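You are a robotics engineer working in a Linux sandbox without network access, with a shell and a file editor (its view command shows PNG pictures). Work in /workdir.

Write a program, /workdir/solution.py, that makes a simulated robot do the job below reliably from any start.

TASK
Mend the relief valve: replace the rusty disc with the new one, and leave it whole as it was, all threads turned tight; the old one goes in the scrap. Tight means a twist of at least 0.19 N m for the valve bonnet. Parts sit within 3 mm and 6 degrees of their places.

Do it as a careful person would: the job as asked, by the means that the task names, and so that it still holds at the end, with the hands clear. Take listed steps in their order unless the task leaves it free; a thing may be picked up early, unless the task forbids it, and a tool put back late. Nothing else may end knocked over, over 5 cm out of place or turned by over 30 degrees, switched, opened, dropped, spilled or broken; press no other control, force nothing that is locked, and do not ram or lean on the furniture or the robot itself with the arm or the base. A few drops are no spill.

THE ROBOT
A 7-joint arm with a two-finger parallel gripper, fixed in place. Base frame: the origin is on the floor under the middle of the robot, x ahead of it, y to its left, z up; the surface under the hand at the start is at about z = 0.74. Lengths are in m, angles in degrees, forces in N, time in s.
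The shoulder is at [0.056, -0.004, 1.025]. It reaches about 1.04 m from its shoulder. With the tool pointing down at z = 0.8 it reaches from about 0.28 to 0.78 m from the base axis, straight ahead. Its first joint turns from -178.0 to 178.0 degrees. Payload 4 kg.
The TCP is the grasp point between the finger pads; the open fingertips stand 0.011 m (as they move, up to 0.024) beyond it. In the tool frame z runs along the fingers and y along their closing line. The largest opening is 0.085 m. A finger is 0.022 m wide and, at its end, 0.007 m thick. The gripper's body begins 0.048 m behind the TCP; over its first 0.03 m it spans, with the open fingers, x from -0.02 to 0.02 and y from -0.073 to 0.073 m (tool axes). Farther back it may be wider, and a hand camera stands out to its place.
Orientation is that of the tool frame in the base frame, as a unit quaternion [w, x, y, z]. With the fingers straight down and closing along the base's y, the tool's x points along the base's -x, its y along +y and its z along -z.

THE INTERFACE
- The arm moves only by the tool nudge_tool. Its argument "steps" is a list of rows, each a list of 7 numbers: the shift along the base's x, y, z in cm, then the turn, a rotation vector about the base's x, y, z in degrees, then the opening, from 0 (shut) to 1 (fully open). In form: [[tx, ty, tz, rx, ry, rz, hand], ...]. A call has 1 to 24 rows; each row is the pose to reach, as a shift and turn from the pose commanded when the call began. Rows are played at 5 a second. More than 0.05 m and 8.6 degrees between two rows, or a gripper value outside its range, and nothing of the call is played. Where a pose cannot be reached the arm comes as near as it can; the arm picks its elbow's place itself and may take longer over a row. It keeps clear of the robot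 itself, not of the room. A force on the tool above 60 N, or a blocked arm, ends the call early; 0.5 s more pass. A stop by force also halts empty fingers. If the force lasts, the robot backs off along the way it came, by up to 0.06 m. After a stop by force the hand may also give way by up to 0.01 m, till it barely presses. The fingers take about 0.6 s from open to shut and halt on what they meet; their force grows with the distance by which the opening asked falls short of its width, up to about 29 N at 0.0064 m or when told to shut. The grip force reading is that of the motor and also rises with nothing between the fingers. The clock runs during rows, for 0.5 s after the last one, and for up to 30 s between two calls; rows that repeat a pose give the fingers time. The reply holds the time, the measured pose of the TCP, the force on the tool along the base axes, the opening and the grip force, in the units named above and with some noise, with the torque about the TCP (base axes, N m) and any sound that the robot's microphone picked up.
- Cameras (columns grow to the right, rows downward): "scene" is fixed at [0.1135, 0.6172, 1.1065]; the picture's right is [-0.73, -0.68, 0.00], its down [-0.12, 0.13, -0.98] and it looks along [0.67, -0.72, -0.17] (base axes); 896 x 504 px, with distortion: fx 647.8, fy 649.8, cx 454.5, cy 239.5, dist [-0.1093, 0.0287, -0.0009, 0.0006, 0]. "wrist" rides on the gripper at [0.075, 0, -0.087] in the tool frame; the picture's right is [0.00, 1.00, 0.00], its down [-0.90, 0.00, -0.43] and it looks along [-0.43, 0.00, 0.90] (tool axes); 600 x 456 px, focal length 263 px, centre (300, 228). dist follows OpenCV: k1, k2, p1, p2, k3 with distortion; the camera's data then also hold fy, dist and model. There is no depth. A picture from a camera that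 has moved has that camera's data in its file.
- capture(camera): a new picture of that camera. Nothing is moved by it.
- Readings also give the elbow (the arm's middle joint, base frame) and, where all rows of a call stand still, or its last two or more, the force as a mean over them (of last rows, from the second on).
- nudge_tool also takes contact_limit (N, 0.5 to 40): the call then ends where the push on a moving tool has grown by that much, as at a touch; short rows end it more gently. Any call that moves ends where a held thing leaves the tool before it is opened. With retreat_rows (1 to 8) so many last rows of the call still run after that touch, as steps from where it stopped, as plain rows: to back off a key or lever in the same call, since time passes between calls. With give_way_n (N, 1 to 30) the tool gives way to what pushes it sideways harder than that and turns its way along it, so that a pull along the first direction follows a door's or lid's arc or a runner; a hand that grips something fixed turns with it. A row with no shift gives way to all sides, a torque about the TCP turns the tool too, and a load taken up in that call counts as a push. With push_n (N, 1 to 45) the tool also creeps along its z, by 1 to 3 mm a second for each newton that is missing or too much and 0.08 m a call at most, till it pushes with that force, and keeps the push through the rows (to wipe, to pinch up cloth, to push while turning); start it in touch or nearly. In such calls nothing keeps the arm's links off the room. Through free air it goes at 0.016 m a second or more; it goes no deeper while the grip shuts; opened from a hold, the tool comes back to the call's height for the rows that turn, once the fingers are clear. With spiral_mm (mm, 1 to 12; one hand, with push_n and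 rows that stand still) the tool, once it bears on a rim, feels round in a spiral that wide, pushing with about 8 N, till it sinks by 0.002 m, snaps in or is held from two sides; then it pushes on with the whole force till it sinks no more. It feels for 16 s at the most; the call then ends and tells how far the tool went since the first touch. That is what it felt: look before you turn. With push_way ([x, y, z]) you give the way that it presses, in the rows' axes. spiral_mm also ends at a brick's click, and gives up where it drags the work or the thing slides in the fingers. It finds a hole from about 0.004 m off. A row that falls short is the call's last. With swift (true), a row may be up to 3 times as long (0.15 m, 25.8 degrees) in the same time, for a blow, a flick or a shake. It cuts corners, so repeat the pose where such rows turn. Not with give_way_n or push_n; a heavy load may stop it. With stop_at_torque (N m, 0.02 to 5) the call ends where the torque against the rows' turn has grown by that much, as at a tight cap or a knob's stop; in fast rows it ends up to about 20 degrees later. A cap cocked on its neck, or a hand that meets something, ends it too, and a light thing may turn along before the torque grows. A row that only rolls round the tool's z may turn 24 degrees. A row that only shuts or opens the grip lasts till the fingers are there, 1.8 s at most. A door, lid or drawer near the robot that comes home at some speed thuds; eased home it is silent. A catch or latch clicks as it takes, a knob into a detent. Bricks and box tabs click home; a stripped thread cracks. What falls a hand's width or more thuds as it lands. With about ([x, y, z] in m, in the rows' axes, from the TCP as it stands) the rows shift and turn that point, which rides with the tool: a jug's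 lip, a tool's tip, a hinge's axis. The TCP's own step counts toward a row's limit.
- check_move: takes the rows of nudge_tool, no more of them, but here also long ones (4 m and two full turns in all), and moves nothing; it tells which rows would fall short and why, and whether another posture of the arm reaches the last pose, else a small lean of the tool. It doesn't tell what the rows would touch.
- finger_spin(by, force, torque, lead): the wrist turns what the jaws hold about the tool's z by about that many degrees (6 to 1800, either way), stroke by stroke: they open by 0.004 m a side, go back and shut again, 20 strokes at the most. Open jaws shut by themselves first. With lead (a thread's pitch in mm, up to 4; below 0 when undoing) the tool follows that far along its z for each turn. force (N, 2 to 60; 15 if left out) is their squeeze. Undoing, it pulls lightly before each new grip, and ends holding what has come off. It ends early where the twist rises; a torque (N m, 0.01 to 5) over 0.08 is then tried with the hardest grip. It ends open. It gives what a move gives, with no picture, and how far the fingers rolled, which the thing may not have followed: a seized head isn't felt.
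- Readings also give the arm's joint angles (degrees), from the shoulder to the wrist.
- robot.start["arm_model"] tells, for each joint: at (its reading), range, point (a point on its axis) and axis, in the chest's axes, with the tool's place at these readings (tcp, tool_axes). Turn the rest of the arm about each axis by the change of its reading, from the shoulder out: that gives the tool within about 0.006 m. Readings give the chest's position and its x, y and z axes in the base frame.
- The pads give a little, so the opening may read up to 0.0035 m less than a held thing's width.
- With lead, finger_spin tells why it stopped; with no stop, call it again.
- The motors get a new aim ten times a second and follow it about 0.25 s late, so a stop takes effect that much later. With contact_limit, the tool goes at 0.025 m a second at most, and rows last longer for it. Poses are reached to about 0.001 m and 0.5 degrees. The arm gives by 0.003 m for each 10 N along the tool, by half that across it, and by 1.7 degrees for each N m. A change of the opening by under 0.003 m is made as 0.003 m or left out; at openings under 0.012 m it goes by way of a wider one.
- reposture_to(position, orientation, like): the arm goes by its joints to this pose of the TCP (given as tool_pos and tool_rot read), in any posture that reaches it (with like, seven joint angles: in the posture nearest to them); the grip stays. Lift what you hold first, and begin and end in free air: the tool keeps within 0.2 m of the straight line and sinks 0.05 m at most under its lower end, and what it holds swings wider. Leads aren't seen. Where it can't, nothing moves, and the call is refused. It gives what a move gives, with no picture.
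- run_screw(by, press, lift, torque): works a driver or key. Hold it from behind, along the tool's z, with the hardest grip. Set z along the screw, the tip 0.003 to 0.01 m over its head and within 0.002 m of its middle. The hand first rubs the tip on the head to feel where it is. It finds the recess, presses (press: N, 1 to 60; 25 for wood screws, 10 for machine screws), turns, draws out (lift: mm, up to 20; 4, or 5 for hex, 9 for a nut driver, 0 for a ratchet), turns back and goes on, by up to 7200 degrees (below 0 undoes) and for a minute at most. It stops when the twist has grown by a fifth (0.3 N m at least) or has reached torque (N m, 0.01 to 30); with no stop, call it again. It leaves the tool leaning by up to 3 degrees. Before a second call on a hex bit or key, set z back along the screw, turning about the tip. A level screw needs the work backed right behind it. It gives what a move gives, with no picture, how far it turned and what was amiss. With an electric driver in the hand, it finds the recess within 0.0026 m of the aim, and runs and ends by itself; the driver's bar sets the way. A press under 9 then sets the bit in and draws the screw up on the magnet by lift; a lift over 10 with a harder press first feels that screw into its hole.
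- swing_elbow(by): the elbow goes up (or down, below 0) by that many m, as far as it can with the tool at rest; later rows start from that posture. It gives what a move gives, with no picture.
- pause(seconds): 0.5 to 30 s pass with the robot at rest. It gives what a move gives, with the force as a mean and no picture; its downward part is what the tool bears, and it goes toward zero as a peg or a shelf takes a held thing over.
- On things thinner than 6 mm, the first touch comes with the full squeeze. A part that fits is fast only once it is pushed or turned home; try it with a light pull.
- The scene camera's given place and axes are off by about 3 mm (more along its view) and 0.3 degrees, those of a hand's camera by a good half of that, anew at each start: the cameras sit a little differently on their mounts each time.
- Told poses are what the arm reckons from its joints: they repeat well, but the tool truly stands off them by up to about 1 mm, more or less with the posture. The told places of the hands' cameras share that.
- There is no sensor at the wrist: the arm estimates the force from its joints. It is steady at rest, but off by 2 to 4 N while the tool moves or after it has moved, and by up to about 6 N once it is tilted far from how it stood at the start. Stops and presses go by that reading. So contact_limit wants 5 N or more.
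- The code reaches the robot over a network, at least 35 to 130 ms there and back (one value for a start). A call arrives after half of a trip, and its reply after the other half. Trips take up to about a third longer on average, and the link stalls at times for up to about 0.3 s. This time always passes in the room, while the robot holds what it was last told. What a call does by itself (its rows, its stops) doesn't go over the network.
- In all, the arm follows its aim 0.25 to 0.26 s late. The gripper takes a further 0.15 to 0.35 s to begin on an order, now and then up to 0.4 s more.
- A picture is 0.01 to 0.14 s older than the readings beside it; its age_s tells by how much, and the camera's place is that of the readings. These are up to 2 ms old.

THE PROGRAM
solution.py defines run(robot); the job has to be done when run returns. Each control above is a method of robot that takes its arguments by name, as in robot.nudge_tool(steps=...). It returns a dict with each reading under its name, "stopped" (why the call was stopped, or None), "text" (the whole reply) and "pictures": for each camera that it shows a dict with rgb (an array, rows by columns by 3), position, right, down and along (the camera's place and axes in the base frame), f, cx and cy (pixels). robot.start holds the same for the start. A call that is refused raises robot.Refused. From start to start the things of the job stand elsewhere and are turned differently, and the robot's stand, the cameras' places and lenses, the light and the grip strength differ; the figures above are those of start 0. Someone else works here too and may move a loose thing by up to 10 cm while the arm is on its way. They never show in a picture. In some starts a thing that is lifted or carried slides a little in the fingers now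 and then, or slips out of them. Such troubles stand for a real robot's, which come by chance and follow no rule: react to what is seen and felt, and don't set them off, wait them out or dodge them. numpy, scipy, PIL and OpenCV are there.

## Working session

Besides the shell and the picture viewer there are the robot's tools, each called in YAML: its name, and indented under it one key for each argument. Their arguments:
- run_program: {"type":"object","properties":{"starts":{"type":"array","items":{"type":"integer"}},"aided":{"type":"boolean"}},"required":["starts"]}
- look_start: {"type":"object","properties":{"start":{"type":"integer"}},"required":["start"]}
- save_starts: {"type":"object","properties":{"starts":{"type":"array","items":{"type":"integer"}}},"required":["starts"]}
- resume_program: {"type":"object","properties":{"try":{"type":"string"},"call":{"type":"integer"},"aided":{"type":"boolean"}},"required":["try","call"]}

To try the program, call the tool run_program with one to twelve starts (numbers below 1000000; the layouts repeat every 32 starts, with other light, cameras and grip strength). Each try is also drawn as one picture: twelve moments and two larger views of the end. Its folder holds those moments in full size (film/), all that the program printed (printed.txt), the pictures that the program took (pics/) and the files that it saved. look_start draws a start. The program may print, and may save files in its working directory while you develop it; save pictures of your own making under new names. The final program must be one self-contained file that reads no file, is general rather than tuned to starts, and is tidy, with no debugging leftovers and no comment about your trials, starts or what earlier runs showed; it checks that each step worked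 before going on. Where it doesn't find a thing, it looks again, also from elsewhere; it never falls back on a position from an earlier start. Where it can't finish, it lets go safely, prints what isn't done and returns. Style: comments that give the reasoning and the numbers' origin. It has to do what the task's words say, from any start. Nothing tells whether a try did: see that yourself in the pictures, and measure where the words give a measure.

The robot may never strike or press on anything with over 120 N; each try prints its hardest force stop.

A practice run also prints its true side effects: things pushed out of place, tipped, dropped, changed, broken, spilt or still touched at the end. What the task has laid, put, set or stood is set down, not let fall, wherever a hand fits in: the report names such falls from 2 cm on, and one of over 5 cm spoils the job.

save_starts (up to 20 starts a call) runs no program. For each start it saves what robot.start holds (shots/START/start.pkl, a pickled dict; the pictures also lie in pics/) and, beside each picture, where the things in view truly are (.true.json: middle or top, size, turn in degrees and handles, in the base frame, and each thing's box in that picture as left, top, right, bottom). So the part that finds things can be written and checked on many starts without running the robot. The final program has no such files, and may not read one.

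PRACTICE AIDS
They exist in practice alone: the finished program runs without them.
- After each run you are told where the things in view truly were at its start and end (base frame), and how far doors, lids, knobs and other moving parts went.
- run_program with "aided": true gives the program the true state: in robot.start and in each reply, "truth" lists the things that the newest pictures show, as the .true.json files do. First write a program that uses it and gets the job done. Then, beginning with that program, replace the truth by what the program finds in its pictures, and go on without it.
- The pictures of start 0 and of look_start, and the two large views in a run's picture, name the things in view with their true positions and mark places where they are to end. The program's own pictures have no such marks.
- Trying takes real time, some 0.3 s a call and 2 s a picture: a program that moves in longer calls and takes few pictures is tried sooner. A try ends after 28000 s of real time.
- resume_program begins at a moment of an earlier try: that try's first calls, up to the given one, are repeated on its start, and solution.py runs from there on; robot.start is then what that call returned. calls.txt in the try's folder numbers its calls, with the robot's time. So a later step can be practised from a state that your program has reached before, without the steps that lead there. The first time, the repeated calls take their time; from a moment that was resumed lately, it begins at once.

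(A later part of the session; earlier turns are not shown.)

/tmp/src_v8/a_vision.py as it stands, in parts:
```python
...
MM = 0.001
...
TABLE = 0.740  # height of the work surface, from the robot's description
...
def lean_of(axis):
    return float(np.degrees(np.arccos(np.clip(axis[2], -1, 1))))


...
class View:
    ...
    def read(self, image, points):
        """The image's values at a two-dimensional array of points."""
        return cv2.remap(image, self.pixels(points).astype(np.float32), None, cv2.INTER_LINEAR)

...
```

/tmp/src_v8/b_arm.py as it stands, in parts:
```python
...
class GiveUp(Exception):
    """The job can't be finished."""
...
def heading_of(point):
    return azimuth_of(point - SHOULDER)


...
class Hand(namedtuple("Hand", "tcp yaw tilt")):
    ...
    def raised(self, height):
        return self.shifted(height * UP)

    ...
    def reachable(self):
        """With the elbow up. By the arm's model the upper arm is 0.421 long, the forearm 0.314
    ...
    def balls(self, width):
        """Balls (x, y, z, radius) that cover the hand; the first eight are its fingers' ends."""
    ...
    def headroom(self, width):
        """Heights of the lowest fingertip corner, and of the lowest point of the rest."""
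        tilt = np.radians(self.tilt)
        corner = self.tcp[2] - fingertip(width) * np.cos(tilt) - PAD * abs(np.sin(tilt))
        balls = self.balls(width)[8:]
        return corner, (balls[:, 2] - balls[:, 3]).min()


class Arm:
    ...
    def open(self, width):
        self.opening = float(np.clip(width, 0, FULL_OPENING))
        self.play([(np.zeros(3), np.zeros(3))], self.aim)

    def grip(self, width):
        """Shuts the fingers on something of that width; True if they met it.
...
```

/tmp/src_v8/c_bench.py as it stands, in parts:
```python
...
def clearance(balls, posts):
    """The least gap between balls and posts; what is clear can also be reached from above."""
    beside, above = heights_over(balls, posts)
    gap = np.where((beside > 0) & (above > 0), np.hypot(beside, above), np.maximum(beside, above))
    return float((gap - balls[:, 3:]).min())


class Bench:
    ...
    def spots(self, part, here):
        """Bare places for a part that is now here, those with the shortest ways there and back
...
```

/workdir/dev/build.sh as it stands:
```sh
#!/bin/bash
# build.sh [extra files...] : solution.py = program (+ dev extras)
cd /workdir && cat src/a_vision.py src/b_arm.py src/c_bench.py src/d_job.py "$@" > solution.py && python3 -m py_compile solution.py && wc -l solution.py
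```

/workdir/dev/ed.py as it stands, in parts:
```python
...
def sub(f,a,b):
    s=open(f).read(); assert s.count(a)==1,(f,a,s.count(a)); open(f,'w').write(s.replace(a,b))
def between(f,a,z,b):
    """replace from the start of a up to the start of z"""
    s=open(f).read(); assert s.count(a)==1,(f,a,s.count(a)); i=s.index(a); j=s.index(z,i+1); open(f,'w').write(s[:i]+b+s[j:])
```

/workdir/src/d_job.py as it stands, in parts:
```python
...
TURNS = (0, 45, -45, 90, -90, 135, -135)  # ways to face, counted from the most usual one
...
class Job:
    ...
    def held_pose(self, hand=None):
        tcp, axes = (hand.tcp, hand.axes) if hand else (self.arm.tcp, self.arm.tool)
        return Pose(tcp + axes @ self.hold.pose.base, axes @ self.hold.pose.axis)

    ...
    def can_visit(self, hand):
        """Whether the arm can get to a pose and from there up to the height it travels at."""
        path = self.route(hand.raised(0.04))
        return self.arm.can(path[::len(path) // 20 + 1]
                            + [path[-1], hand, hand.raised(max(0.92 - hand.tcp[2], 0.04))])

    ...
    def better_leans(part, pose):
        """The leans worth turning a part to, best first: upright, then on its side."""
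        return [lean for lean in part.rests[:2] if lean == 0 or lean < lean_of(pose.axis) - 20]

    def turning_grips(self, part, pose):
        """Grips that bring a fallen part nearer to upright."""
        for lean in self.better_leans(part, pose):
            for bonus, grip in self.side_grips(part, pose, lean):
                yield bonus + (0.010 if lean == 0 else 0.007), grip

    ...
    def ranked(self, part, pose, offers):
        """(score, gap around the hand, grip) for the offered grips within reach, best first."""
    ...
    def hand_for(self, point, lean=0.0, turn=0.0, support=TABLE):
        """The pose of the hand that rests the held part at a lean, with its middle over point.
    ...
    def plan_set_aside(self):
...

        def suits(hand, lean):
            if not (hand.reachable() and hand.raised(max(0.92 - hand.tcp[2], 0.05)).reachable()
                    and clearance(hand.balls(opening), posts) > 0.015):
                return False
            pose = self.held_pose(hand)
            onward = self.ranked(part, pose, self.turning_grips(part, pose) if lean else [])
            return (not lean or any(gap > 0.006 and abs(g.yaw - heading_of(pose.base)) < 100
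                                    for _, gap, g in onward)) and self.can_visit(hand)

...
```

```bash
cd /workdir && cat dev/ed.py && cat /tmp/cfg.py && cat dev/drops.py && cat dev/resume.py && cat dev/harness.py && cat dev/lg.sh dev/ev.sh
```

```text
A,B,C,D=['/workdir/src/'+x for x in ('a_vision.py','b_arm.py','c_bench.py','d_job.py')]
def sub(f,a,b):
    s=open(f).read(); assert s.count(a)==1,(f,a,s.count(a)); open(f,'w').write(s.replace(a,b))
def between(f,a,z,b):
    """replace from the start of a up to the start of z"""
    s=open(f).read(); assert s.count(a)==1,(f,a,s.count(a)); i=s.index(a); j=s.index(z,i+1); open(f,'w').write(s[:i]+b+s[j:])
SEED, MAXDROPS, RATE, RAKE, PATIENCE, ENDS = 5, 6, {'': 0.18, 'bonnet': 0.1, 'new disc': 0.35, 'rusty disc': 0.3}, False, 2200, False


# ===================== DEV ONLY: the fingers open at random while carrying, to exercise the recovery =====================
_play3 = Arm.play
def _play4(self, rows, end, **o):
    job = _S['job']
    if 'rng' not in _S: _S['rng'] = np.random.default_rng(int(abs(self.tcp).sum() * 1e5) + SEED); _S['drops'] = 0
    rng = _S['rng']; way = length(rows[-1][0])
    if job.hold and self.gripping and len(rows) >= 3 and way > 0.02 and _S['drops'] < MAXDROPS and rng.random() < (0 if o else 1) * RATE.get(job.hold.part.name, RATE['']):
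        _S['drops'] += 1; k = int(rng.integers(0, len(rows))); steps = self.steps(rows[:k + 3])
        for r in steps[k:]: r[6] = (self.width + 0.007) / FULL_OPENING
        steps += [steps[-1]] * max(0, k + 3 - len(steps))
        self.read(self.robot.nudge_tool(steps=steps[:24])); self.resync(); self.wait(0.6)
        _L('DROP', job.hold.part.name, self.tcp); self.opening = self.width
        raise Upset('DROP ' + job.hold.part.name)
    return _play3(self, rows, end, **o)
Arm.play = _play4
_choose = Job.choose
def _choose2(self, part, offers):
    if RAKE and not self.bench.in_valve(part) and lean_of(part.pose.axis) > 30 and part.name not in _S.setdefault('raked', set()):
        _S['raked'].add(part.name); self.arm.raise_elbow(); self.rake(part); raise Upset('RAKED ' + part.name)
    return _choose(self, part, offers)
Job.choose = _choose2
_ends = Job.end_grips
def _ends2(part):
    first = ENDS and 'disc' in part.name and part.name not in _S.setdefault('ended', set())
    for bonus, grip in _ends(part):
        if first: _S['ended'].add(part.name)
        yield bonus + 0.03 * first, grip
Job.end_grips = staticmethod(_ends2)


# ===================== DEV ONLY: restore the notes of an earlier try =====================
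def _mend3(self):
    load = lambda k: _pk.load(open('/workdir/runs/%s/v%03d.pkl' % (RUN, k), 'rb'))
    d = load(VIEW); b = self.bench
    self.white, self.mount = d['white'], Mount(*d['mount'])
    b.valve, b.tray = d['valve'], d['tray']
    b.map_table([View(*load(k)['shot'], self.white, self.mount) for k in range(1, 5)])
    for p in b.parts:
        q = d['parts'][p.name]; p.pose = q[0] and Pose(*q[0]); p.found = q[1]; p.placed = p.name in PLACED
    self.arm.opening = self.arm.width
    try:
        self.persist(self.swap_discs, 40)
        self.persist(self.screw_on, 3)
    except Exception: _L(_tb.format_exc()); raise
Job.mend = _mend3


# ===================== DEV HARNESS (not part of the final program) =====================
import pickle as _pk, time as _time, traceback as _tb, builtins as _bi
np.set_printoptions(precision=4, suppress=True, linewidth=250)
_log = open('log.txt', 'w', buffering=1)
_S = dict(depth=0, clock=0.0, n=0, job=None, events=[], truth={})
def _L(*a): _bi.print('%6.1f' % _S['clock'], '  ' * _S['depth'], *a, file=_log)
def _fmt(x):
    if isinstance(x, Part): return x.name
    if isinstance(x, Sighting): return 'S(%s e%.2f c%.2f n%d m%.1f)' % (_fmt(x.pose), x.edges, x.colour, x.count, x.merit)
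    if isinstance(x, Pose): return 'P(%s lean %.1f az %.0f)' % (np.round(x.base, 4), lean_of(x.axis), azimuth_of(x.axis))
    if isinstance(x, Hand): return 'H(%s %.0f %.1f)' % (np.round(x.tcp, 4), x.yaw, x.tilt)
    if isinstance(x, Grip): return 'G(yaw %.0f tilt %.0f pinch %s spare %.0f)' % (x.yaw, x.tilt, np.round(x.pinch * 1e3, 1), x.spare * 1e3)
    if isinstance(x, View): return 'v%d' % getattr(x, 'no', -1)
    if isinstance(x, (list, tuple)): return '[' + ', '.join(_fmt(y) for y in x[:6]) + ']'
    if isinstance(x, float): return '%.4f' % x
    return str(x)
def _trace(cls, name, quiet=False):
    f = getattr(cls, name)
    def g(self, *a, **k):
        if not quiet: _L('>', name, *[_fmt(x) for x in a])
        _S['depth'] += 1; t0 = _time.process_time()
        try: r = f(self, *a, **k)
        except (Upset, GiveUp) as e:
            if not hasattr(e, 'told'):
                e.told = True; _L('!!', type(e).__name__, name, e); _S['events'].append('%.0f %s' % (_S['clock'], str(e)[:48]))
            raise
        finally: _S['depth'] -= 1
        if quiet or r is not None: _L('<', name, *([_fmt(x) for x in a] if quiet else []), '=', _fmt(r), 'cpu %.1f' % (_time.process_time() - t0))
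        return r
    setattr(cls, name, g)
for _n in 'rake survey search approach pick check_hold lift_clear set_down set_aside scrap insert recover transfer unscrew screw_on stroke comes_up withdraw travel look_at unwind sits_at'.split(): _trace(Job, _n)
for _n in 'can_visit plan_set_aside let_go'.split(): _trace(Job, _n, True)
for _n in 'find_valve find_tray identify'.split(): _trace(Bench, _n, True)
_fit = Match.fit
def _fit2(self, pose, play, *a):
    r = _fit(self, pose, play, *a)
    if play is SLIDING or play is RISING: _L('fit', _fmt(self.views), _fmt(r), 'moved', np.round((r.pose.base - pose.base) * 1e3, 1) if r.pose else None)
    return r
Match.fit = _fit2
_vinit = View.__init__
def _vinit2(self, picture, *a): _vinit(self, picture, *a); self.no = picture.get('no', -1)
View.__init__ = _vinit2
_shoot = Arm.shoot
def _shoot2(self):
    r = _shoot(self); _S['n'] += 1; r[0]['no'] = _S['n']; job = _S['job']; b = job.bench
    _pk.dump(dict(shot=({k: v for k, v in r[0].items()}, *r[1:]), white=job.white, mount=job.mount and tuple(job.mount), truth=_S.get('last_truth'),
                  valve=b.valve, tray=b.tray, parts={p.name: (p.pose and tuple(p.pose), p.found) for p in b.parts},
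                  hold=job.hold and (job.hold.part.name, tuple(job.hold.pose), tuple(job.hold.grip))), open('v%03d.pkl' % _S['n'], 'wb'))
    _L('view', _S['n'], r[1], 'w %.4f' % r[3])
    return r
Arm.shoot = _shoot2
_play = Arm.play
def _play2(self, rows, end, **o):
    before = self.aim.tcp; r = _play(self, rows, end, **o)
    _bi.print('%.1f' % _S['clock'], len(rows), int(r), int('contact_limit' in o), *np.round((self.aim.tcp - before) * 1e3, 1), *np.round((self.tcp - self.aim.tcp) * 1e3, 1), file=_err)
    return r
Arm.play = _play2
_cands = Bench.candidates
def _cands2(self, part, views):
    t0 = _time.process_time()
    for s in _cands(self, part, views): _L('candidate', _fmt(s), 'cpu %.1f' % (_time.process_time() - t0)); yield s; t0 = _time.process_time()
    _L('no more candidates cpu %.1f' % (_time.process_time() - t0))
Bench.candidates = _cands2
_err = open('err.txt', 'w', buffering=1)
_jinit = Job.__init__
def _jinit2(self, robot): _jinit(self, robot); _S['job'] = self
Job.__init__ = _jinit2
_STD = ('clock', 'tool_pos', 'tool_rot', 'contact_force', 'moment', 'grip_width', 'grip_force', 'joint angles', 'elbow', 'chest position', 'chest axes', "joints allow a turn about the tool's z of", 'mean force')
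class _Proxy:
    def __init__(s, r): s._r = r; s.start = r.start; s.Refused = r.Refused
    def __getattr__(s, n):
        def call(**k):
            r = getattr(s._r, n)(**k)
            if 'truth' in r and n == 'capture':
                _S['last_truth'] = r['truth']
                for t in r['truth']:
                    key = t['name'] + str(t.get('tilt', 0) > 90); new = (t.get('centre') or t.get('top'), t.get('tilt'))
                    if _S['truth'].get(key) != new: _L('   truth', t['name'], *new)
                    _S['truth'][key] = new
            if 'tool_pos' in r:
                _S['clock'] = r['clock']
                extra = [x[:150] for x in r['text'].split('\n') if x.split(':')[0] not in _STD]
                if n != 'pause' or extra:
                    _L('.', n[:5], len(k.get('steps', ())), 'G' if 'contact_limit' in k else '', r['tool_pos'], 'F', r['contact_force'], 'Mz', r['moment'][2], 'w', r['grip_width'], 'J', [round(j) for j in r['joint angles']], *extra)
            return r
        return call
_mend = Job.mend
def _mend2(self):
    try: _mend(self)
    except Exception as e:
        if not isinstance(e, (Upset, GiveUp)): _L(_tb.format_exc()); _bi.print('CRASH', _tb.format_exc()[-600:])
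        raise
Job.mend = _mend2
_run = run
def run(robot):
    try: _run(_Proxy(robot))
    except Exception: _L(_tb.format_exc()); _bi.print('CRASH', _tb.format_exc()[-400:])
    _bi.print('t=%.0f views=%d' % (_S['clock'], _S['n']), '; '.join(_S['events'][:28]).replace('the ', '').replace('stopped in row', 'SLIP').replace(': held thing left tool', ''))
#!/bin/bash
# lg.sh run from to : compact log between two clock times
awk -v a=$2 -v b=$3 '$1+0>=a && $1+0<=b' /workdir/runs/$1/log.txt | grep -v "nudge 2  " | grep -vE "truth (scrap|relief)" | sed -E 's/ J \[[^]]*\]//; s/ Mz [-0-9.]+//; s/ cpu [0-9.]+//; s/ +/ /g; s/the force on the tool changed.*/TOUCH/; s/(left the tool);.*/\1/' | cut -c1-${4:-170}
#!/bin/bash
# ev.sh run from to [part]: only the decisions
/workdir/dev/lg.sh $1 $2 $3 ${5:-150} | grep -E "!!|DROP|> (transfer|search|pick|unwind|insert|scrap|rake|drag)|identify|plan_set|truth ${4:-NONE}|< check_hold = False" | sed -E 's/\[v[0-9]+, v([0-9]+)\] P\([^)]*\)/v\1/'
```

```bash
cd /workdir && cat > /tmp/e.py <<'EOF'
exec(open('/workdir/dev/ed.py').read())
between(D, "        for lean in self.better_leans(part, now) + [as_it_is]:\n", "        raise GiveUp(f\"there is no place", '''        def shortfall(lean):
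            """By how much the hand would meet the table before the part does."""
            corner, rest = self.hand_for(now.base, lean).headroom(grip.width)
            return max(TABLE - MM - corner, TABLE + MM - rest, 0)

        # What has swung in the fingers or was propped up may have to go down as it hangs.
        if shortfall(as_it_is) > 3 * MM:
            as_it_is = min((as_it_is, lean_of(now.axis)), key=shortfall)
        better = [lean for lean in self.better_leans(part, now) if not shortfall(lean)]
        for lean in better + [as_it_is]:
            for spot, turn in product(spots[::7 if lean else 1], TURNS):
                hand = self.hand_for(spot, lean, turn).raised(shortfall(lean))
                if suits(hand, lean):
                    return hand
''')
EOF
python3 /tmp/e.py && dev/ev.sh 026_start69 480 700 | head -40; dev/ev.sh 026_start71 360 470 | head; grep -n "" runs/026_start69/calls.txt | awk -F'[ \t]+' 'NR<3'
```

```text
 497.8 > scrap
 506.6 DROP rusty disc [ 0.6957 -0.2102 0.8855]
 506.6 !! Upset travel DROP rusty disc
 506.6 > recover DROP rusty disc
 510.3 > search rusty disc
 535.9 < identify rusty disc v76 = P([ 0.6904 -0.1768 0.7608] lean 69.3 az 96)
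 535.9 > transfer rusty disc table
 535.9 > pick rusty disc G(yaw -84 tilt 0 pinch [0. 0. 6.3] spare 22)
 562.0 < plan_set_aside = H([ 0.5474 -0.1391 0.758 ] -16 27.4)
 572.9 !! Upset set_down something is in the way
 575.2 < plan_set_aside = H([ 0.4675 -0.1411 0.758 ] 26 27.4)
 585.1 !! Upset set_down something is in the way
 587.5 < plan_set_aside = H([ 0.3991 -0.1026 0.758 ] 74 27.4)
 597.3 !! Upset set_down something is in the way
 599.6 < plan_set_aside = H([ 0.3697 -0.0227 0.758 ] 86 27.4)
 608.8 !! Upset set_down something is in the way
 611.1 < plan_set_aside = H([0.3904 0.0573 0.758 ] 100 27.4)
 620.5 !! Upset set_down something is in the way
 622.8 < plan_set_aside = H([0.4287 0.1375 0.758 ] 66 27.4)
 632.1 !! Upset set_down something is in the way
 634.4 < plan_set_aside = H([0.4093 0.2173 0.758 ] 77 27.4)
 643.7 !! Upset set_down something is in the way
 646.0 < plan_set_aside = H([0.4196 0.2973 0.758 ] 85 27.4)
 655.1 !! Upset set_down something is in the way
 657.4 < plan_set_aside = H([0.4778 0.3583 0.758 ] 41 27.4)
 667.4 !! Upset set_down something is in the way
 669.7 < plan_set_aside = H([0.5577 0.3685 0.758 ] 37 27.4)
 681.6 > search rusty disc
 375.4 < identify lower spring plate v57 = P([ 0.5531 -0.1005 0.7558] lean 90.0 az 168)
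 375.4 > transfer lower spring plate table
 375.4 > pick lower spring plate G(yaw -12 tilt 39 pinch [ 8. 0. 20.3] spare 22)
 397.2 < check_hold = False
 399.5 < check_hold = False
 401.7 < check_hold = False
 401.7 < plan_set_aside = H([ 0.5479 -0.1104 0.7648] -102 -51.1)
 410.0 < check_hold = False
 412.4 < plan_set_aside = H([ 0.5462 -0.1184 0.7651] -102 -62.2)
 424.8 !! Upset set_down something is in the way
1:1 0.9 s nudge_tool
2:2 9.6 s reposture_to
```

```bash
cd /workdir && cat /tmp/cfg2.py; awk '$2>=525 && $2<=540' runs/026_start69/calls.txt; dev/lg.sh 026_start69 520 540 | grep -E "view|identify|transfer"; awk '$2>=360 && $2<=380' runs/026_start71/calls.txt; dev/lg.sh 026_start71 360 380 | grep -E "view|identify|transfer"; dev/ev.sh 026_start69 0 500 | grep transfer | tail -8;  dev/ev.sh 026_start71 0 380 | grep transfer | tail -8
```

```text
RUN, VIEW, PLACED, PATIENCE = '022_start50', 58, ('rusty disc',), 1800
389 529.6 s nudge_tool
390 530.5 s nudge_tool
391 531.6 s pause
392 531.6 s capture
393 532.4 s nudge_tool
394 534.1 s nudge_tool
395 534.9 s nudge_tool
396 535.9 s pause
397 536.0 s capture
 531.6 view 75 [ 0.6768 -0.1937 0.872 ] w 0.0852
 535.9 view 76 [ 0.6994 -0.0965 0.8718] w 0.0852
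 535.9 < identify rusty disc [v75, v76] P([ 0.6896 -0.175 0.7648] lean 96.5 az 92) = P([ 0.6904 -0.1768 0.7608] lean 69.3 az 96)
 535.9 > transfer rusty disc table
291 360.2 s nudge_tool
292 361.0 s nudge_tool
293 362.4 s nudge_tool
294 363.4 s pause
295 363.5 s capture
296 365.1 s nudge_tool
297 366.2 s pause
298 366.2 s capture
299 368.9 s nudge_tool
300 369.9 s nudge_tool
301 370.9 s pause
302 371.0 s capture
303 372.0 s nudge_tool
304 373.4 s nudge_tool
305 374.4 s nudge_tool
306 375.4 s pause
307 375.5 s capture
308 377.8 s check_move
309 378.7 s nudge_tool
 363.4 view 54 [ 0.4672 -0.1539 1.0008] w 0.0847
 366.2 view 55 [ 0.4956 -0.0167 1.0007] w 0.0847
 370.9 view 56 [ 0.5388 -0.1509 0.8554] w 0.0847
 375.4 view 57 [ 0.559 -0.0524 0.8556] w 0.0847
 375.4 < identify lower spring plate [v56, v57] P([ 0.5488 -0.1012 0.74 ] lean 0.0 az 0) = P([ 0.5531 -0.1005 0.7558] lean 90.0 az 168)
 375.4 > transfer lower spring plate table
 201.7 > transfer bonnet table
 254.6 > transfer bonnet table
 298.1 > transfer upper spring plate table
 327.9 > transfer spring table
 358.1 > transfer lower spring plate table
 390.5 > transfer spindle guide table
 427.9 > transfer spindle guide table
 475.6 > transfer rusty disc tray
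 107.2 > transfer bonnet table
 137.5 > transfer upper spring plate table
 168.3 > transfer spring table
 201.4 > transfer lower spring plate table
 265.0 > transfer lower spring plate table
 322.7 > transfer lower spring plate table
 375.4 > transfer lower spring plate table
```

```bash
cd /workdir && cat > /tmp/cfg2.py <<'EOF'
RUN, VIEW, PLACED, PATIENCE = '026_start69', 76, (), 800
EOF
dev/build.sh dev/harness.py dev/resume.py /tmp/cfg2.py; dev/lg.sh 026_start71 375 470 | grep -vE "fit|truth" | head -70
```

```text
2170 solution.py
 375.4 view 57 [ 0.559 -0.0524 0.8556] w 0.0847
 375.4 < look_at = [v56, v57]
 375.4 < identify lower spring plate [v56, v57] P([ 0.5488 -0.1012 0.74 ] lean 0.0 az 0) = P([ 0.5531 -0.1005 0.7558] lean 90.0 az 168)
 375.4 > transfer lower spring plate table
 375.4 < can_visit H([ 0.5291 -0.0953 0.7665] -12 39.0) = True
 375.4 > pick lower spring plate G(yaw -12 tilt 39 pinch [ 8. 0. 20.3] spare 22)
 375.4 > approach lower spring plate G(yaw -12 tilt 39 pinch [ 8. 0. 20.3] spare 22)
 380.1 . nudge 1 [0.5592, -0.0523, 0.886] F [-2.0, -0.1, -1.1] w 0.0539
 380.1 > travel H([ 0.5291 -0.0953 0.8093] -12 39.0)
 380.9 . nudge 1 [0.5594, -0.0524, 0.8956] F [1.4, -1.1, -1.4] w 0.0539
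 383.1 . nudge 7 [0.5299, -0.095, 0.8956] F [0.3, 1.4, -0.9] w 0.0539
 384.3 . nudge 3 [0.5292, -0.0955, 0.8092] F [0.2, -0.5, -1.3] w 0.0539
 385.3 view 58 [ 0.5292 -0.0955 0.8092] w 0.0539
 386.2 . nudge 1 [0.5292, -0.0955, 0.8093] F [0.9, -0.5, -1.3] w 0.0539
 388.4 . nudge 8 G [0.5284, -0.0951, 0.7692] F [0.4, -0.6, -2.0] w 0.0539
 389.5 view 59 [ 0.5285 -0.0951 0.7697] w 0.0539
 390.8 . nudge 3 G [0.5288, -0.0953, 0.7664] F [1.5, 0.5, 0.0] w 0.0539
 392.5 . nudge 1 [0.5284, -0.0951, 0.7664] F [0.1, -0.2, -0.3] w 0.0308
 393.6 view 60 [ 0.5284 -0.0951 0.7664] w 0.0308
 395.1 . nudge 4 [0.5281, -0.0947, 0.7766] F [1.2, -0.5, -1.4] w 0.0308
 395.1 > set_aside
 395.1 > lift_clear
 396.1 > check_hold
 397.2 view 61 [ 0.528 -0.0949 0.7959] w 0.0308
 397.2 < check_hold = False
 398.4 . nudge 1 [0.5281, -0.0948, 0.8036] F [2.0, -0.5, -3.4] w 0.0308
 398.4 > check_hold
 399.5 view 62 [ 0.528 -0.0948 0.8034] w 0.0308
 399.5 < check_hold = False
 400.6 . nudge 1 [0.528, -0.0948, 0.8034] F [1.9, -0.4, -3.4] w 0.0308
 400.6 > check_hold
 401.7 view 63 [ 0.528 -0.0948 0.8034] w 0.0308
 401.7 < check_hold = False
 401.7 < can_visit H([ 0.5479 -0.1104 0.7648] -102 -51.1) = True
 401.7 < plan_set_aside = H([ 0.5479 -0.1104 0.7648] -102 -51.1)
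 401.7 > travel H([ 0.5479 -0.1104 0.8118] -102 -51.1)
 408.2 . nudge 22 [0.5477, -0.1102, 0.8164] F [0.6, 0.5, -0.3] w 0.0308
 409.0 . nudge 1 [0.5483, -0.1105, 0.8114] F [0.8, -0.2, -0.7] w 0.0308
 409.0 > check_hold
 410.0 view 64 [ 0.5482 -0.1104 0.8117] w 0.0308
 410.0 < check_hold = False
 410.0 > lift_clear
 411.3 . nudge 1 [0.5482, -0.1104, 0.8116] F [0.8, -0.1, -0.7] w 0.0308
 411.3 > check_hold
 412.4 view 65 [ 0.5482 -0.1104 0.8116] w 0.0308
 412.4 < check_hold = True
 412.4 < can_visit H([ 0.5462 -0.1184 0.7651] -102 -62.2) = True
 412.4 < plan_set_aside = H([ 0.5462 -0.1184 0.7651] -102 -62.2)
 412.4 > travel H([ 0.5462 -0.1184 0.8051] -102 -62.2)
 413.4 . nudge 1 [0.5479, -0.1105, 0.8158] F [-0.1, -2.0, -1.4] w 0.0308
 416.9 > check_hold
 418.0 view 66 [ 0.5455 -0.1186 0.8051] w 0.0308
 418.0 < check_hold = True
 418.0 > set_down H([ 0.5462 -0.1184 0.7651] -102 -62.2) 0.7400
 420.2 . nudge 7 G [0.5462, -0.1183, 0.7771] F [1.1, 0.8, 0.3] w 0.0308 stopped in row 7: TOUCH
 421.4 . nudge 2 G [0.5464, -0.1181, 0.7764] F [-0.2, 1.7, 3.6] w 0.0308 stopped in row 2: TOUCH
 422.7 . nudge 2 G [0.5463, -0.1186, 0.7756] F [-0.1, 0.8, 3.0] w 0.0308 stopped in row 2: TOUCH
 423.8 . nudge 2 G [0.5462, -0.1184, 0.7761] F [-0.7, 0.7, 1.9] w 0.0308 stopped in row 2: TOUCH
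 423.8 > check_hold
 424.8 view 67 [ 0.5462 -0.1186 0.7766] w 0.0308
 424.8 < check_hold = True
 424.8 !! Upset set_down something is in the way
 424.8 > recover something is in the way
 424.8 > set_aside
 424.8 > lift_clear
 426.4 . nudge 4 [0.5462, -0.1177, 0.8163] F [0.5, -1.1, -0.8] w 0.0308
 426.4 > check_hold
 427.4 view 68 [ 0.5461 -0.1179 0.8158] w 0.0308
 427.4 < check_hold = True
 427.4 < can_visit H([ 0.4668 -0.0885 0.7651] -100 -62.2) = True
```

resume_program:
  try: "026_start69"
  call: 397
  aided: true

```text
start 69: the program ran to its end; ended at 824 s after 225 calls; force stops 0; side effects: none; picture: runs/027_start69/film.png
truly, at the start (base frame, m): new disc middle [0.555, 0.1, 0.792], turned 174.0 degrees; valve bonnet middle [0.68, 0.1, 0.858], turned -90.0 degrees; scrap top [0.69, -0.21, 0.744], turned -90.0 degrees; scrap tray middle [0.69, -0.21, 0.755], turned -90.0 degrees
truly, at the end (base frame, m): 
Stopped: it takes too long. Not done: fit the lower spring plate; fit the spring; fit the upper spring plate; fit the bonnet; tighten the bonnet.
t=824 views=44 822 it takes too long
```

```bash
cd /workdir && dev/ev.sh 027_start69 530 830 | head -30; cat > /tmp/e.py <<'EOF'
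exec(open('/workdir/dev/ed.py').read())
between(D, "        def suits(hand, lean):\n", "        def shortfall(lean):", '''        def suits(hand):
            if not (hand.reachable() and hand.raised(max(0.92 - hand.tcp[2], 0.05)).reachable()
                    and clearance(hand.balls(opening), posts) > 0.015):
                return False
            pose = self.held_pose(hand)
            return (lean_of(pose.axis) < 20 or any(
                gap > 0.006 and abs(onward.yaw - heading_of(pose.base)) < 100 for _, gap, onward
                in self.ranked(part, pose, self.turning_grips(part, pose)))) and self.can_visit(hand)

''')
sub(D, "                if suits(hand, lean):\n", "                if suits(hand):\n")
EOF
python3 /tmp/e.py; awk 'length>100' src/*.py; sed -n 534,570p src/d_job.py
```

```text
 539.6 > search rusty disc
 565.6 < identify rusty disc v4 = P([ 0.6904 -0.1767 0.7606] lean 70.5 az 97)
 565.6 > transfer rusty disc table
 565.6 > pick rusty disc G(yaw -83 tilt 0 pinch [0. 0. 6.3] spare 22)
 593.0 < plan_set_aside = H([ 0.5497 -0.1399 0.7695] -16 -0.3)
 605.4 > search rusty disc
 623.9 < identify rusty disc v13 = P([ 0.5706 -0.1409 0.7554] lean 96.5 az 170)
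 623.9 > transfer rusty disc table
 623.9 > pick rusty disc G(yaw -10 tilt 42 pinch [-3.5 0. 16.5] spare 22)
 648.6 < plan_set_aside = H([ 0.5359 -0.1549 0.7764] -106 -54.7)
 665.4 > transfer rusty disc tray
 665.4 > pick rusty disc G(yaw -16 tilt 0 pinch [0. 0. 6.2] spare 22)
 685.0 > scrap
 704.4 > transfer new disc valve
 704.4 > pick new disc G(yaw 12 tilt 0 pinch [0. 0. 6.2] spare 22)
 721.7 > insert
 739.0 > transfer spindle guide valve
 739.0 > pick spindle guide G(yaw 14 tilt 0 pinch [ 0. 0. 20.2] spare 22)
 754.8 > insert
 783.0 > transfer lower spring plate valve
 783.0 > pick lower spring plate G(yaw 27 tilt 0 pinch [ 0. 0. 19.6] spare 22)
 799.5 > insert
 821.9 !! GiveUp sits_at it takes too long
                in self.ranked(part, pose, self.turning_grips(part, pose)))) and self.can_visit(hand)
    def plan_set_aside(self):
        """Where and how to put the held part down: upright if the grip allows, else so that
        the next grip can turn it further."""
        part, _, grip = self.hold
        now = self.held_pose()
        as_it_is = min(part.rests, key=lambda rest: abs(rest - lean_of(now.axis)))
        posts, spots = self.bench.posts(part), self.bench.spots(part, part.middle(now))
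        opening = grip.width + grip.spare

        def suits(hand):
            if not (hand.reachable() and hand.raised(max(0.92 - hand.tcp[2], 0.05)).reachable()
                    and clearance(hand.balls(opening), posts) > 0.015):
                return False
            pose = self.held_pose(hand)
            return (lean_of(pose.axis) < 20 or any(
                gap > 0.006 and abs(onward.yaw - heading_of(pose.base)) < 100 for _, gap, onward
                in self.ranked(part, pose, self.turning_grips(part, pose)))) and self.can_visit(hand)

        def shortfall(lean):
            """By how much the hand would meet the table before the part does."""
            corner, rest = self.hand_for(now.base, lean).headroom(grip.width)
            return max(TABLE - MM - corner, TABLE + MM - rest, 0)

        # What has swung in the fingers or was propped up may have to go down as it hangs.
        if shortfall(as_it_is) > 3 * MM:
            as_it_is = min((as_it_is, lean_of(now.axis)), key=shortfall)
        better = [lean for lean in self.better_leans(part, now) if not shortfall(lean)]
        for lean in better + [as_it_is]:
            for spot, turn in product(spots[::7 if lean else 1], TURNS):
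                hand = self.hand_for(spot, lean, turn).raised(shortfall(lean))
                if suits(hand):
                    return hand
        raise GiveUp(f"there is no place to put the {part.name} down")

    def set_aside(self):
        """Puts the held part on a free spot of the table."""
        for _ in range(3):
```

```bash
cd /workdir && cat > /tmp/e.py <<'EOF'
exec(open('/workdir/dev/ed.py').read())
between(D, "            return (lean_of(pose.axis) < 20 or any(\n", "        def shortfall(lean):", '''            if lean_of(pose.axis) > 20 and not any(
                    gap > 0.006 and abs(onward.yaw - heading_of(pose.base)) < 100
                    for _, gap, onward in self.ranked(part, pose, self.turning_grips(part, pose))):
                return False
            return self.can_visit(hand)

''')
EOF
python3 /tmp/e.py; awk 'length>100' src/*.py; dev/build.sh dev/harness.py; rm -rf /tmp/src_v9; cp -r src /tmp/src_v9
```

```text
2154 solution.py
```

run_program:
  starts: [100,101,102,103,104,105,106,107,108,109,110,111]
  aided: false

```text
start 100: the program ran to its end; ended at 857 s after 603 calls; force stops 0; side effects: none; picture: runs/028_start100/film.png
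truly, at the start (base frame, m): new disc middle [0.62, 0.295, 0.792], turned -122.0 degrees; valve bonnet middle [0.68, 0.2, 0.858], turned -90.0 degrees; scrap top [0.69, -0.11, 0.744], turned -90.0 degrees
truly, at the end (base frame, m): valve bonnet middle [0.68, 0.2, 0.858], turned -75.0 degrees; rusty disc middle [0.69, -0.11, 0.796], turned -117.0 degrees; scrap top [0.69, -0.11, 0.744], turned -90.0 degrees; relief valve leaflet middle [0.929, 0.237, 0.873], turned -101.0 degrees; scrap tray middle [0.69, -0.11, 0.755], turned -90.0 degrees
The valve has its new disc and is tight; the rusty disc is in the scrap.
t=857 views=107 506 SLIP 4;

start 101: the program ran to its end; ended at 661 s after 471 calls; force stops 0; side effects: none; picture: runs/028_start101/film.png
truly, at the start (base frame, m): new disc middle [0.555, 0.1, 0.792], turned 174.0 degrees; valve bonnet middle [0.68, 0.1, 0.858], turned -90.0 degrees; scrap top [0.69, -0.21, 0.744], turned -90.0 degrees
truly, at the end (base frame, m): valve bonnet middle [0.68, 0.1, 0.858], turned 19.0 degrees; rusty disc middle [0.69, -0.211, 0.796], turned -117.0 degrees; scrap top [0.69, -0.21, 0.744], turned -90.0 degrees; relief valve leaflet middle [0.936, 0.19, 0.873], turned -73.0 degrees; scrap tray middle [0.69, -0.21, 0.755], turned -90.0 degrees
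The valve has its new disc and is tight; the rusty disc is in the scrap.
t=661 views=85

start 102: the program ran to its end; ended at 639 s after 464 calls; force stops 0; side effects: none; picture: runs/028_start102/film.png
truly, at the start (base frame, m): new disc middle [0.724, -0.001, 0.792], turned -168.0 degrees; valve bonnet middle [0.68, 0.1, 0.858], turned -90.0 degrees; scrap top [0.69, -0.21, 0.744], turned -90.0 degrees
truly, at the end (base frame, m): valve bonnet middle [0.68, 0.1, 0.858], turned -77.0 degrees; rusty disc middle [0.691, -0.209, 0.796], turned -118.0 degrees; scrap top [0.69, -0.21, 0.744], turned -90.0 degrees; relief valve leaflet middle [0.958, 0.179, 0.873], turned -106.0 degrees; scrap tray middle [0.69, -0.21, 0.755], turned -90.0 degrees
The valve has its new disc and is tight; the rusty disc is in the scrap.
t=639 views=85

start 103: the program ran to its end; ended at 682 s after 464 calls; force stops 0; side effects: none; picture: runs/028_start103/film.png
truly, at the start (base frame, m): new disc middle [0.609, 0.027, 0.792], turned 169.0 degrees; valve bonnet middle [0.68, 0.1, 0.858], turned -90.0 degrees; scrap top [0.69, -0.21, 0.744], turned -90.0 degrees
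truly, at the end (base frame, m): valve bonnet middle [0.68, 0.1, 0.858], turned -71.0 degrees; rusty disc middle [0.691, -0.211, 0.796], turned -118.0 degrees; scrap top [0.69, -0.21, 0.744], turned -90.0 degrees; relief valve leaflet middle [0.903, 0.173, 0.873], turned -69.0 degrees; scrap tray middle [0.69, -0.21, 0.755], turned -90.0 degrees
The valve has its new disc and is tight; the rusty disc is in the scrap.
t=682 views=85

start 104: the program ran to its end; ended at 671 s after 464 calls; force stops 0; side effects: none; picture: runs/028_start104/film.png
truly, at the start (base frame, m): new disc middle [0.64, 0.124, 0.792], turned 75.0 degrees; valve bonnet middle [0.68, 0.25, 0.858], turned -90.0 degrees; scrap top [0.69, -0.06, 0.744], turned -90.0 degrees
truly, at the end (base frame, m): valve bonnet middle [0.68, 0.25, 0.858], turned -77.0 degrees; rusty disc middle [0.69, -0.06, 0.796], turned -117.0 degrees; scrap top [0.69, -0.06, 0.744], turned -90.0 degrees; relief valve leaflet middle [0.958, 0.339, 0.873], turned -97.0 degrees; scrap tray middle [0.69, -0.06, 0.755], turned -90.0 degrees
The valve has its new disc and is tight; the rusty disc is in the scrap.
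t=671 views=85

start 105: the program ran to its end; ended at 1122 s after 829 calls; force stops 0; side effects: relief plate on the floor; picture: runs/028_start105/film.png
truly, at the start (base frame, m): new disc middle [0.817, 0.036, 0.792], turned 40.0 degrees; valve bonnet middle [0.73, 0.1, 0.858], turned -90.0 degrees; scrap top [0.74, -0.21, 0.744], turned -90.0 degrees
truly, at the end (base frame, m): new disc middle [0.729, 0.1, 0.835], turned 46.0 degrees; spindle guide middle [0.73, 0.1, 0.813], turned -81.0 degrees; spring plate middle [0.729, 0.1, 0.835], turned -88.0 degrees; valve spring middle [0.73, 0.1, 0.856], turned -89.0 degrees; valve bonnet middle [0.591, 0.12, 0.8], turned 25.0 degrees; rusty disc middle [0.74, -0.211, 0.796], turned -114.0 degrees; scrap top [0.74, -0.21, 0.744], turned -90.0 degrees; relief valve leaflet middle [1.04, 0.21, 0.873], turned -91.0 degrees; scrap tray middle [0.74, -0.21, 0.755], turned -90.0 degrees
Stopped: the upper spring plate was not found. Not done: fit the upper spring plate; fit the bonnet; tighten the bonnet.
t=1122 views=176 237 SLIP 5; ; 553 SLIP 6; ; 1119 upper spring plate was not found

start 106: the program ran to its end; ended at 687 s after 470 calls; force stops 0; side effects: none; picture: runs/028_start106/film.png
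truly, at the start (base frame, m): new disc middle [0.557, -0.025, 0.792], turned -142.0 degrees; valve bonnet middle [0.68, 0.05, 0.858], turned -90.0 degrees; scrap top [0.69, -0.26, 0.744], turned -90.0 degrees
truly, at the end (base frame, m): valve bonnet middle [0.68, 0.05, 0.858], turned -74.0 degrees; rusty disc middle [0.691, -0.26, 0.796], turned -116.0 degrees; scrap top [0.69, -0.26, 0.744], turned -90.0 degrees; relief valve leaflet middle [0.962, 0.017, 0.873], turned -70.0 degrees; scrap tray middle [0.69, -0.26, 0.755], turned -90.0 degrees
The valve has its new disc and is tight; the rusty disc is in the scrap.
t=687 views=85

start 107: the program ran to its end; ended at 712 s after 507 calls; force stops 0; side effects: none; picture: runs/028_start107/film.png
truly, at the start (base frame, m): new disc middle [0.707, 0.019, 0.792], turned -138.0 degrees; valve bonnet middle [0.73, 0.15, 0.858], turned -90.0 degrees; scrap top [0.74, -0.16, 0.744], turned -90.0 degrees
truly, at the end (base frame, m): valve bonnet middle [0.73, 0.15, 0.858], turned 28.0 degrees; rusty disc middle [0.74, -0.16, 0.796], turned -116.0 degrees; scrap top [0.74, -0.16, 0.744], turned -90.0 degrees; relief valve leaflet middle [0.987, 0.289, 0.873], turned -105.0 degrees; scrap tray middle [0.74, -0.16, 0.755], turned -90.0 degrees
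The valve has its new disc and is tight; the rusty disc is in the scrap.
t=712 views=90 366 spindle guide is not where it was

start 108: the program ran to its end; ended at 733 s after 500 calls; force stops 0; side effects: none; picture: runs/028_start108/film.png
truly, at the start (base frame, m): new disc middle [0.618, 0.008, 0.792], turned 86.0 degrees; valve bonnet middle [0.68, 0.15, 0.858], turned -90.0 degrees; scrap top [0.69, -0.16, 0.744], turned -90.0 degrees
truly, at the end (base frame, m): valve bonnet middle [0.68, 0.15, 0.858], turned -98.0 degrees; rusty disc middle [0.69, -0.161, 0.796], turned -118.0 degrees; scrap top [0.69, -0.16, 0.744], turned -90.0 degrees; relief valve leaflet middle [0.966, 0.194, 0.873], turned -91.0 degrees; scrap tray middle [0.69, -0.16, 0.755], turned -90.0 degrees
The valve has its new disc and is tight; the rusty disc is in the scrap.
t=732 views=92 549 SLIP 5;

start 109: the program ran to its end; ended at 1934 s after 1175 calls; force stops 0; side effects: none; picture: runs/028_start109/film.png
truly, at the start (base frame, m): new disc middle [0.592, 0.185, 0.792], turned -29.0 degrees; valve bonnet middle [0.68, 0.1, 0.858], turned -90.0 degrees; scrap top [0.69, -0.21, 0.744], turned -90.0 degrees
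truly, at the end (base frame, m): new disc middle [0.592, 0.185, 0.792], turned -29.0 degrees; valve bonnet middle [0.68, 0.1, 0.862], turned -104.0 degrees; scrap top [0.69, -0.21, 0.744], turned -90.0 degrees; relief valve leaflet middle [0.921, 0.162, 0.873], turned -78.0 degrees; scrap tray middle [0.69, -0.21, 0.755], turned -90.0 degrees
Stopped: stopped in row 8: the held thing left the tool; the commanded pose is now the measured one. Not done: scrap the rusty disc; fit the new disc; fit the spindle guide; fit the lower spring plate; fit the spring; fit the upper spring plate; fit the bonnet; tighten the bonnet.
t=1934 views=249 124 SLIP 8: arm was blocked; comma; 126 SLIP 4; ; 180 SLIP 8: arm was blocked; comma; 182 SLIP 3; ; 235 SLIP 8: arm was blocked; comma; 237 SLIP 3; ; 291 SLIP 8; ; 344 SLIP 8; ; 398 SLIP 8; ; 453 SLIP 8; ; 504 SLIP 8: arm was blocked; comma; 506 SLIP 3; ; 557 SLIP 8: arm was blocked; comma; 559 SLIP 5; ; 614 SLIP 8; ; 666 SLIP 8; ; 719 SLIP 8; ; 774 SLIP 8; ; 829 SLIP 8; ; 879 SLIP 8; ; 932 SLIP 8; ; 984 SLIP 8; ; 1038 SLIP 8; ; 1090 SLIP 8; ; 1141 SLIP 8; ; 1195 SLIP 8; ; 1248 SLIP 8; ; 1303 SLIP 8;

start 110: the program ran to its end; ended at 718 s after 492 calls; force stops 0; side effects: none; picture: runs/028_start110/film.png
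truly, at the start (base frame, m): new disc middle [0.53, 0.047, 0.792], turned -20.0 degrees; valve bonnet middle [0.68, 0.05, 0.858], turned -90.0 degrees; scrap top [0.69, -0.26, 0.744], turned -90.0 degrees
truly, at the end (base frame, m): valve bonnet middle [0.68, 0.05, 0.858], turned -85.0 degrees; rusty disc middle [0.69, -0.26, 0.796], turned -117.0 degrees; scrap top [0.69, -0.26, 0.744], turned -90.0 degrees; relief valve leaflet middle [0.944, 0.14, 0.873], turned -99.0 degrees; scrap tray middle [0.69, -0.26, 0.755], turned -90.0 degrees
The valve has its new disc and is tight; the rusty disc is in the scrap.
t=718 views=90 370 spindle guide is not where it was

start 111: the program ran to its end; ended at 708 s after 512 calls; force stops 0; side effects: none; picture: runs/028_start111/film.png
truly, at the start (base frame, m): new disc middle [0.783, 0.108, 0.792], turned 40.0 degrees; valve bonnet middle [0.68, 0.2, 0.858], turned -90.0 degrees; scrap top [0.69, -0.11, 0.744], turned -90.0 degrees
truly, at the end (base frame, m): valve bonnet middle [0.68, 0.2, 0.858], turned -81.0 degrees; rusty disc middle [0.69, -0.111, 0.796], turned -118.0 degrees; scrap top [0.69, -0.11, 0.744], turned -90.0 degrees; relief valve leaflet middle [0.956, 0.244, 0.873], turned -89.0 degrees; scrap tray middle [0.69, -0.11, 0.755], turned -90.0 degrees
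The valve has its new disc and is tight; the rusty disc is in the scrap.
t=708 views=94 188 SLIP 10;; 417 SLIP 5;
```

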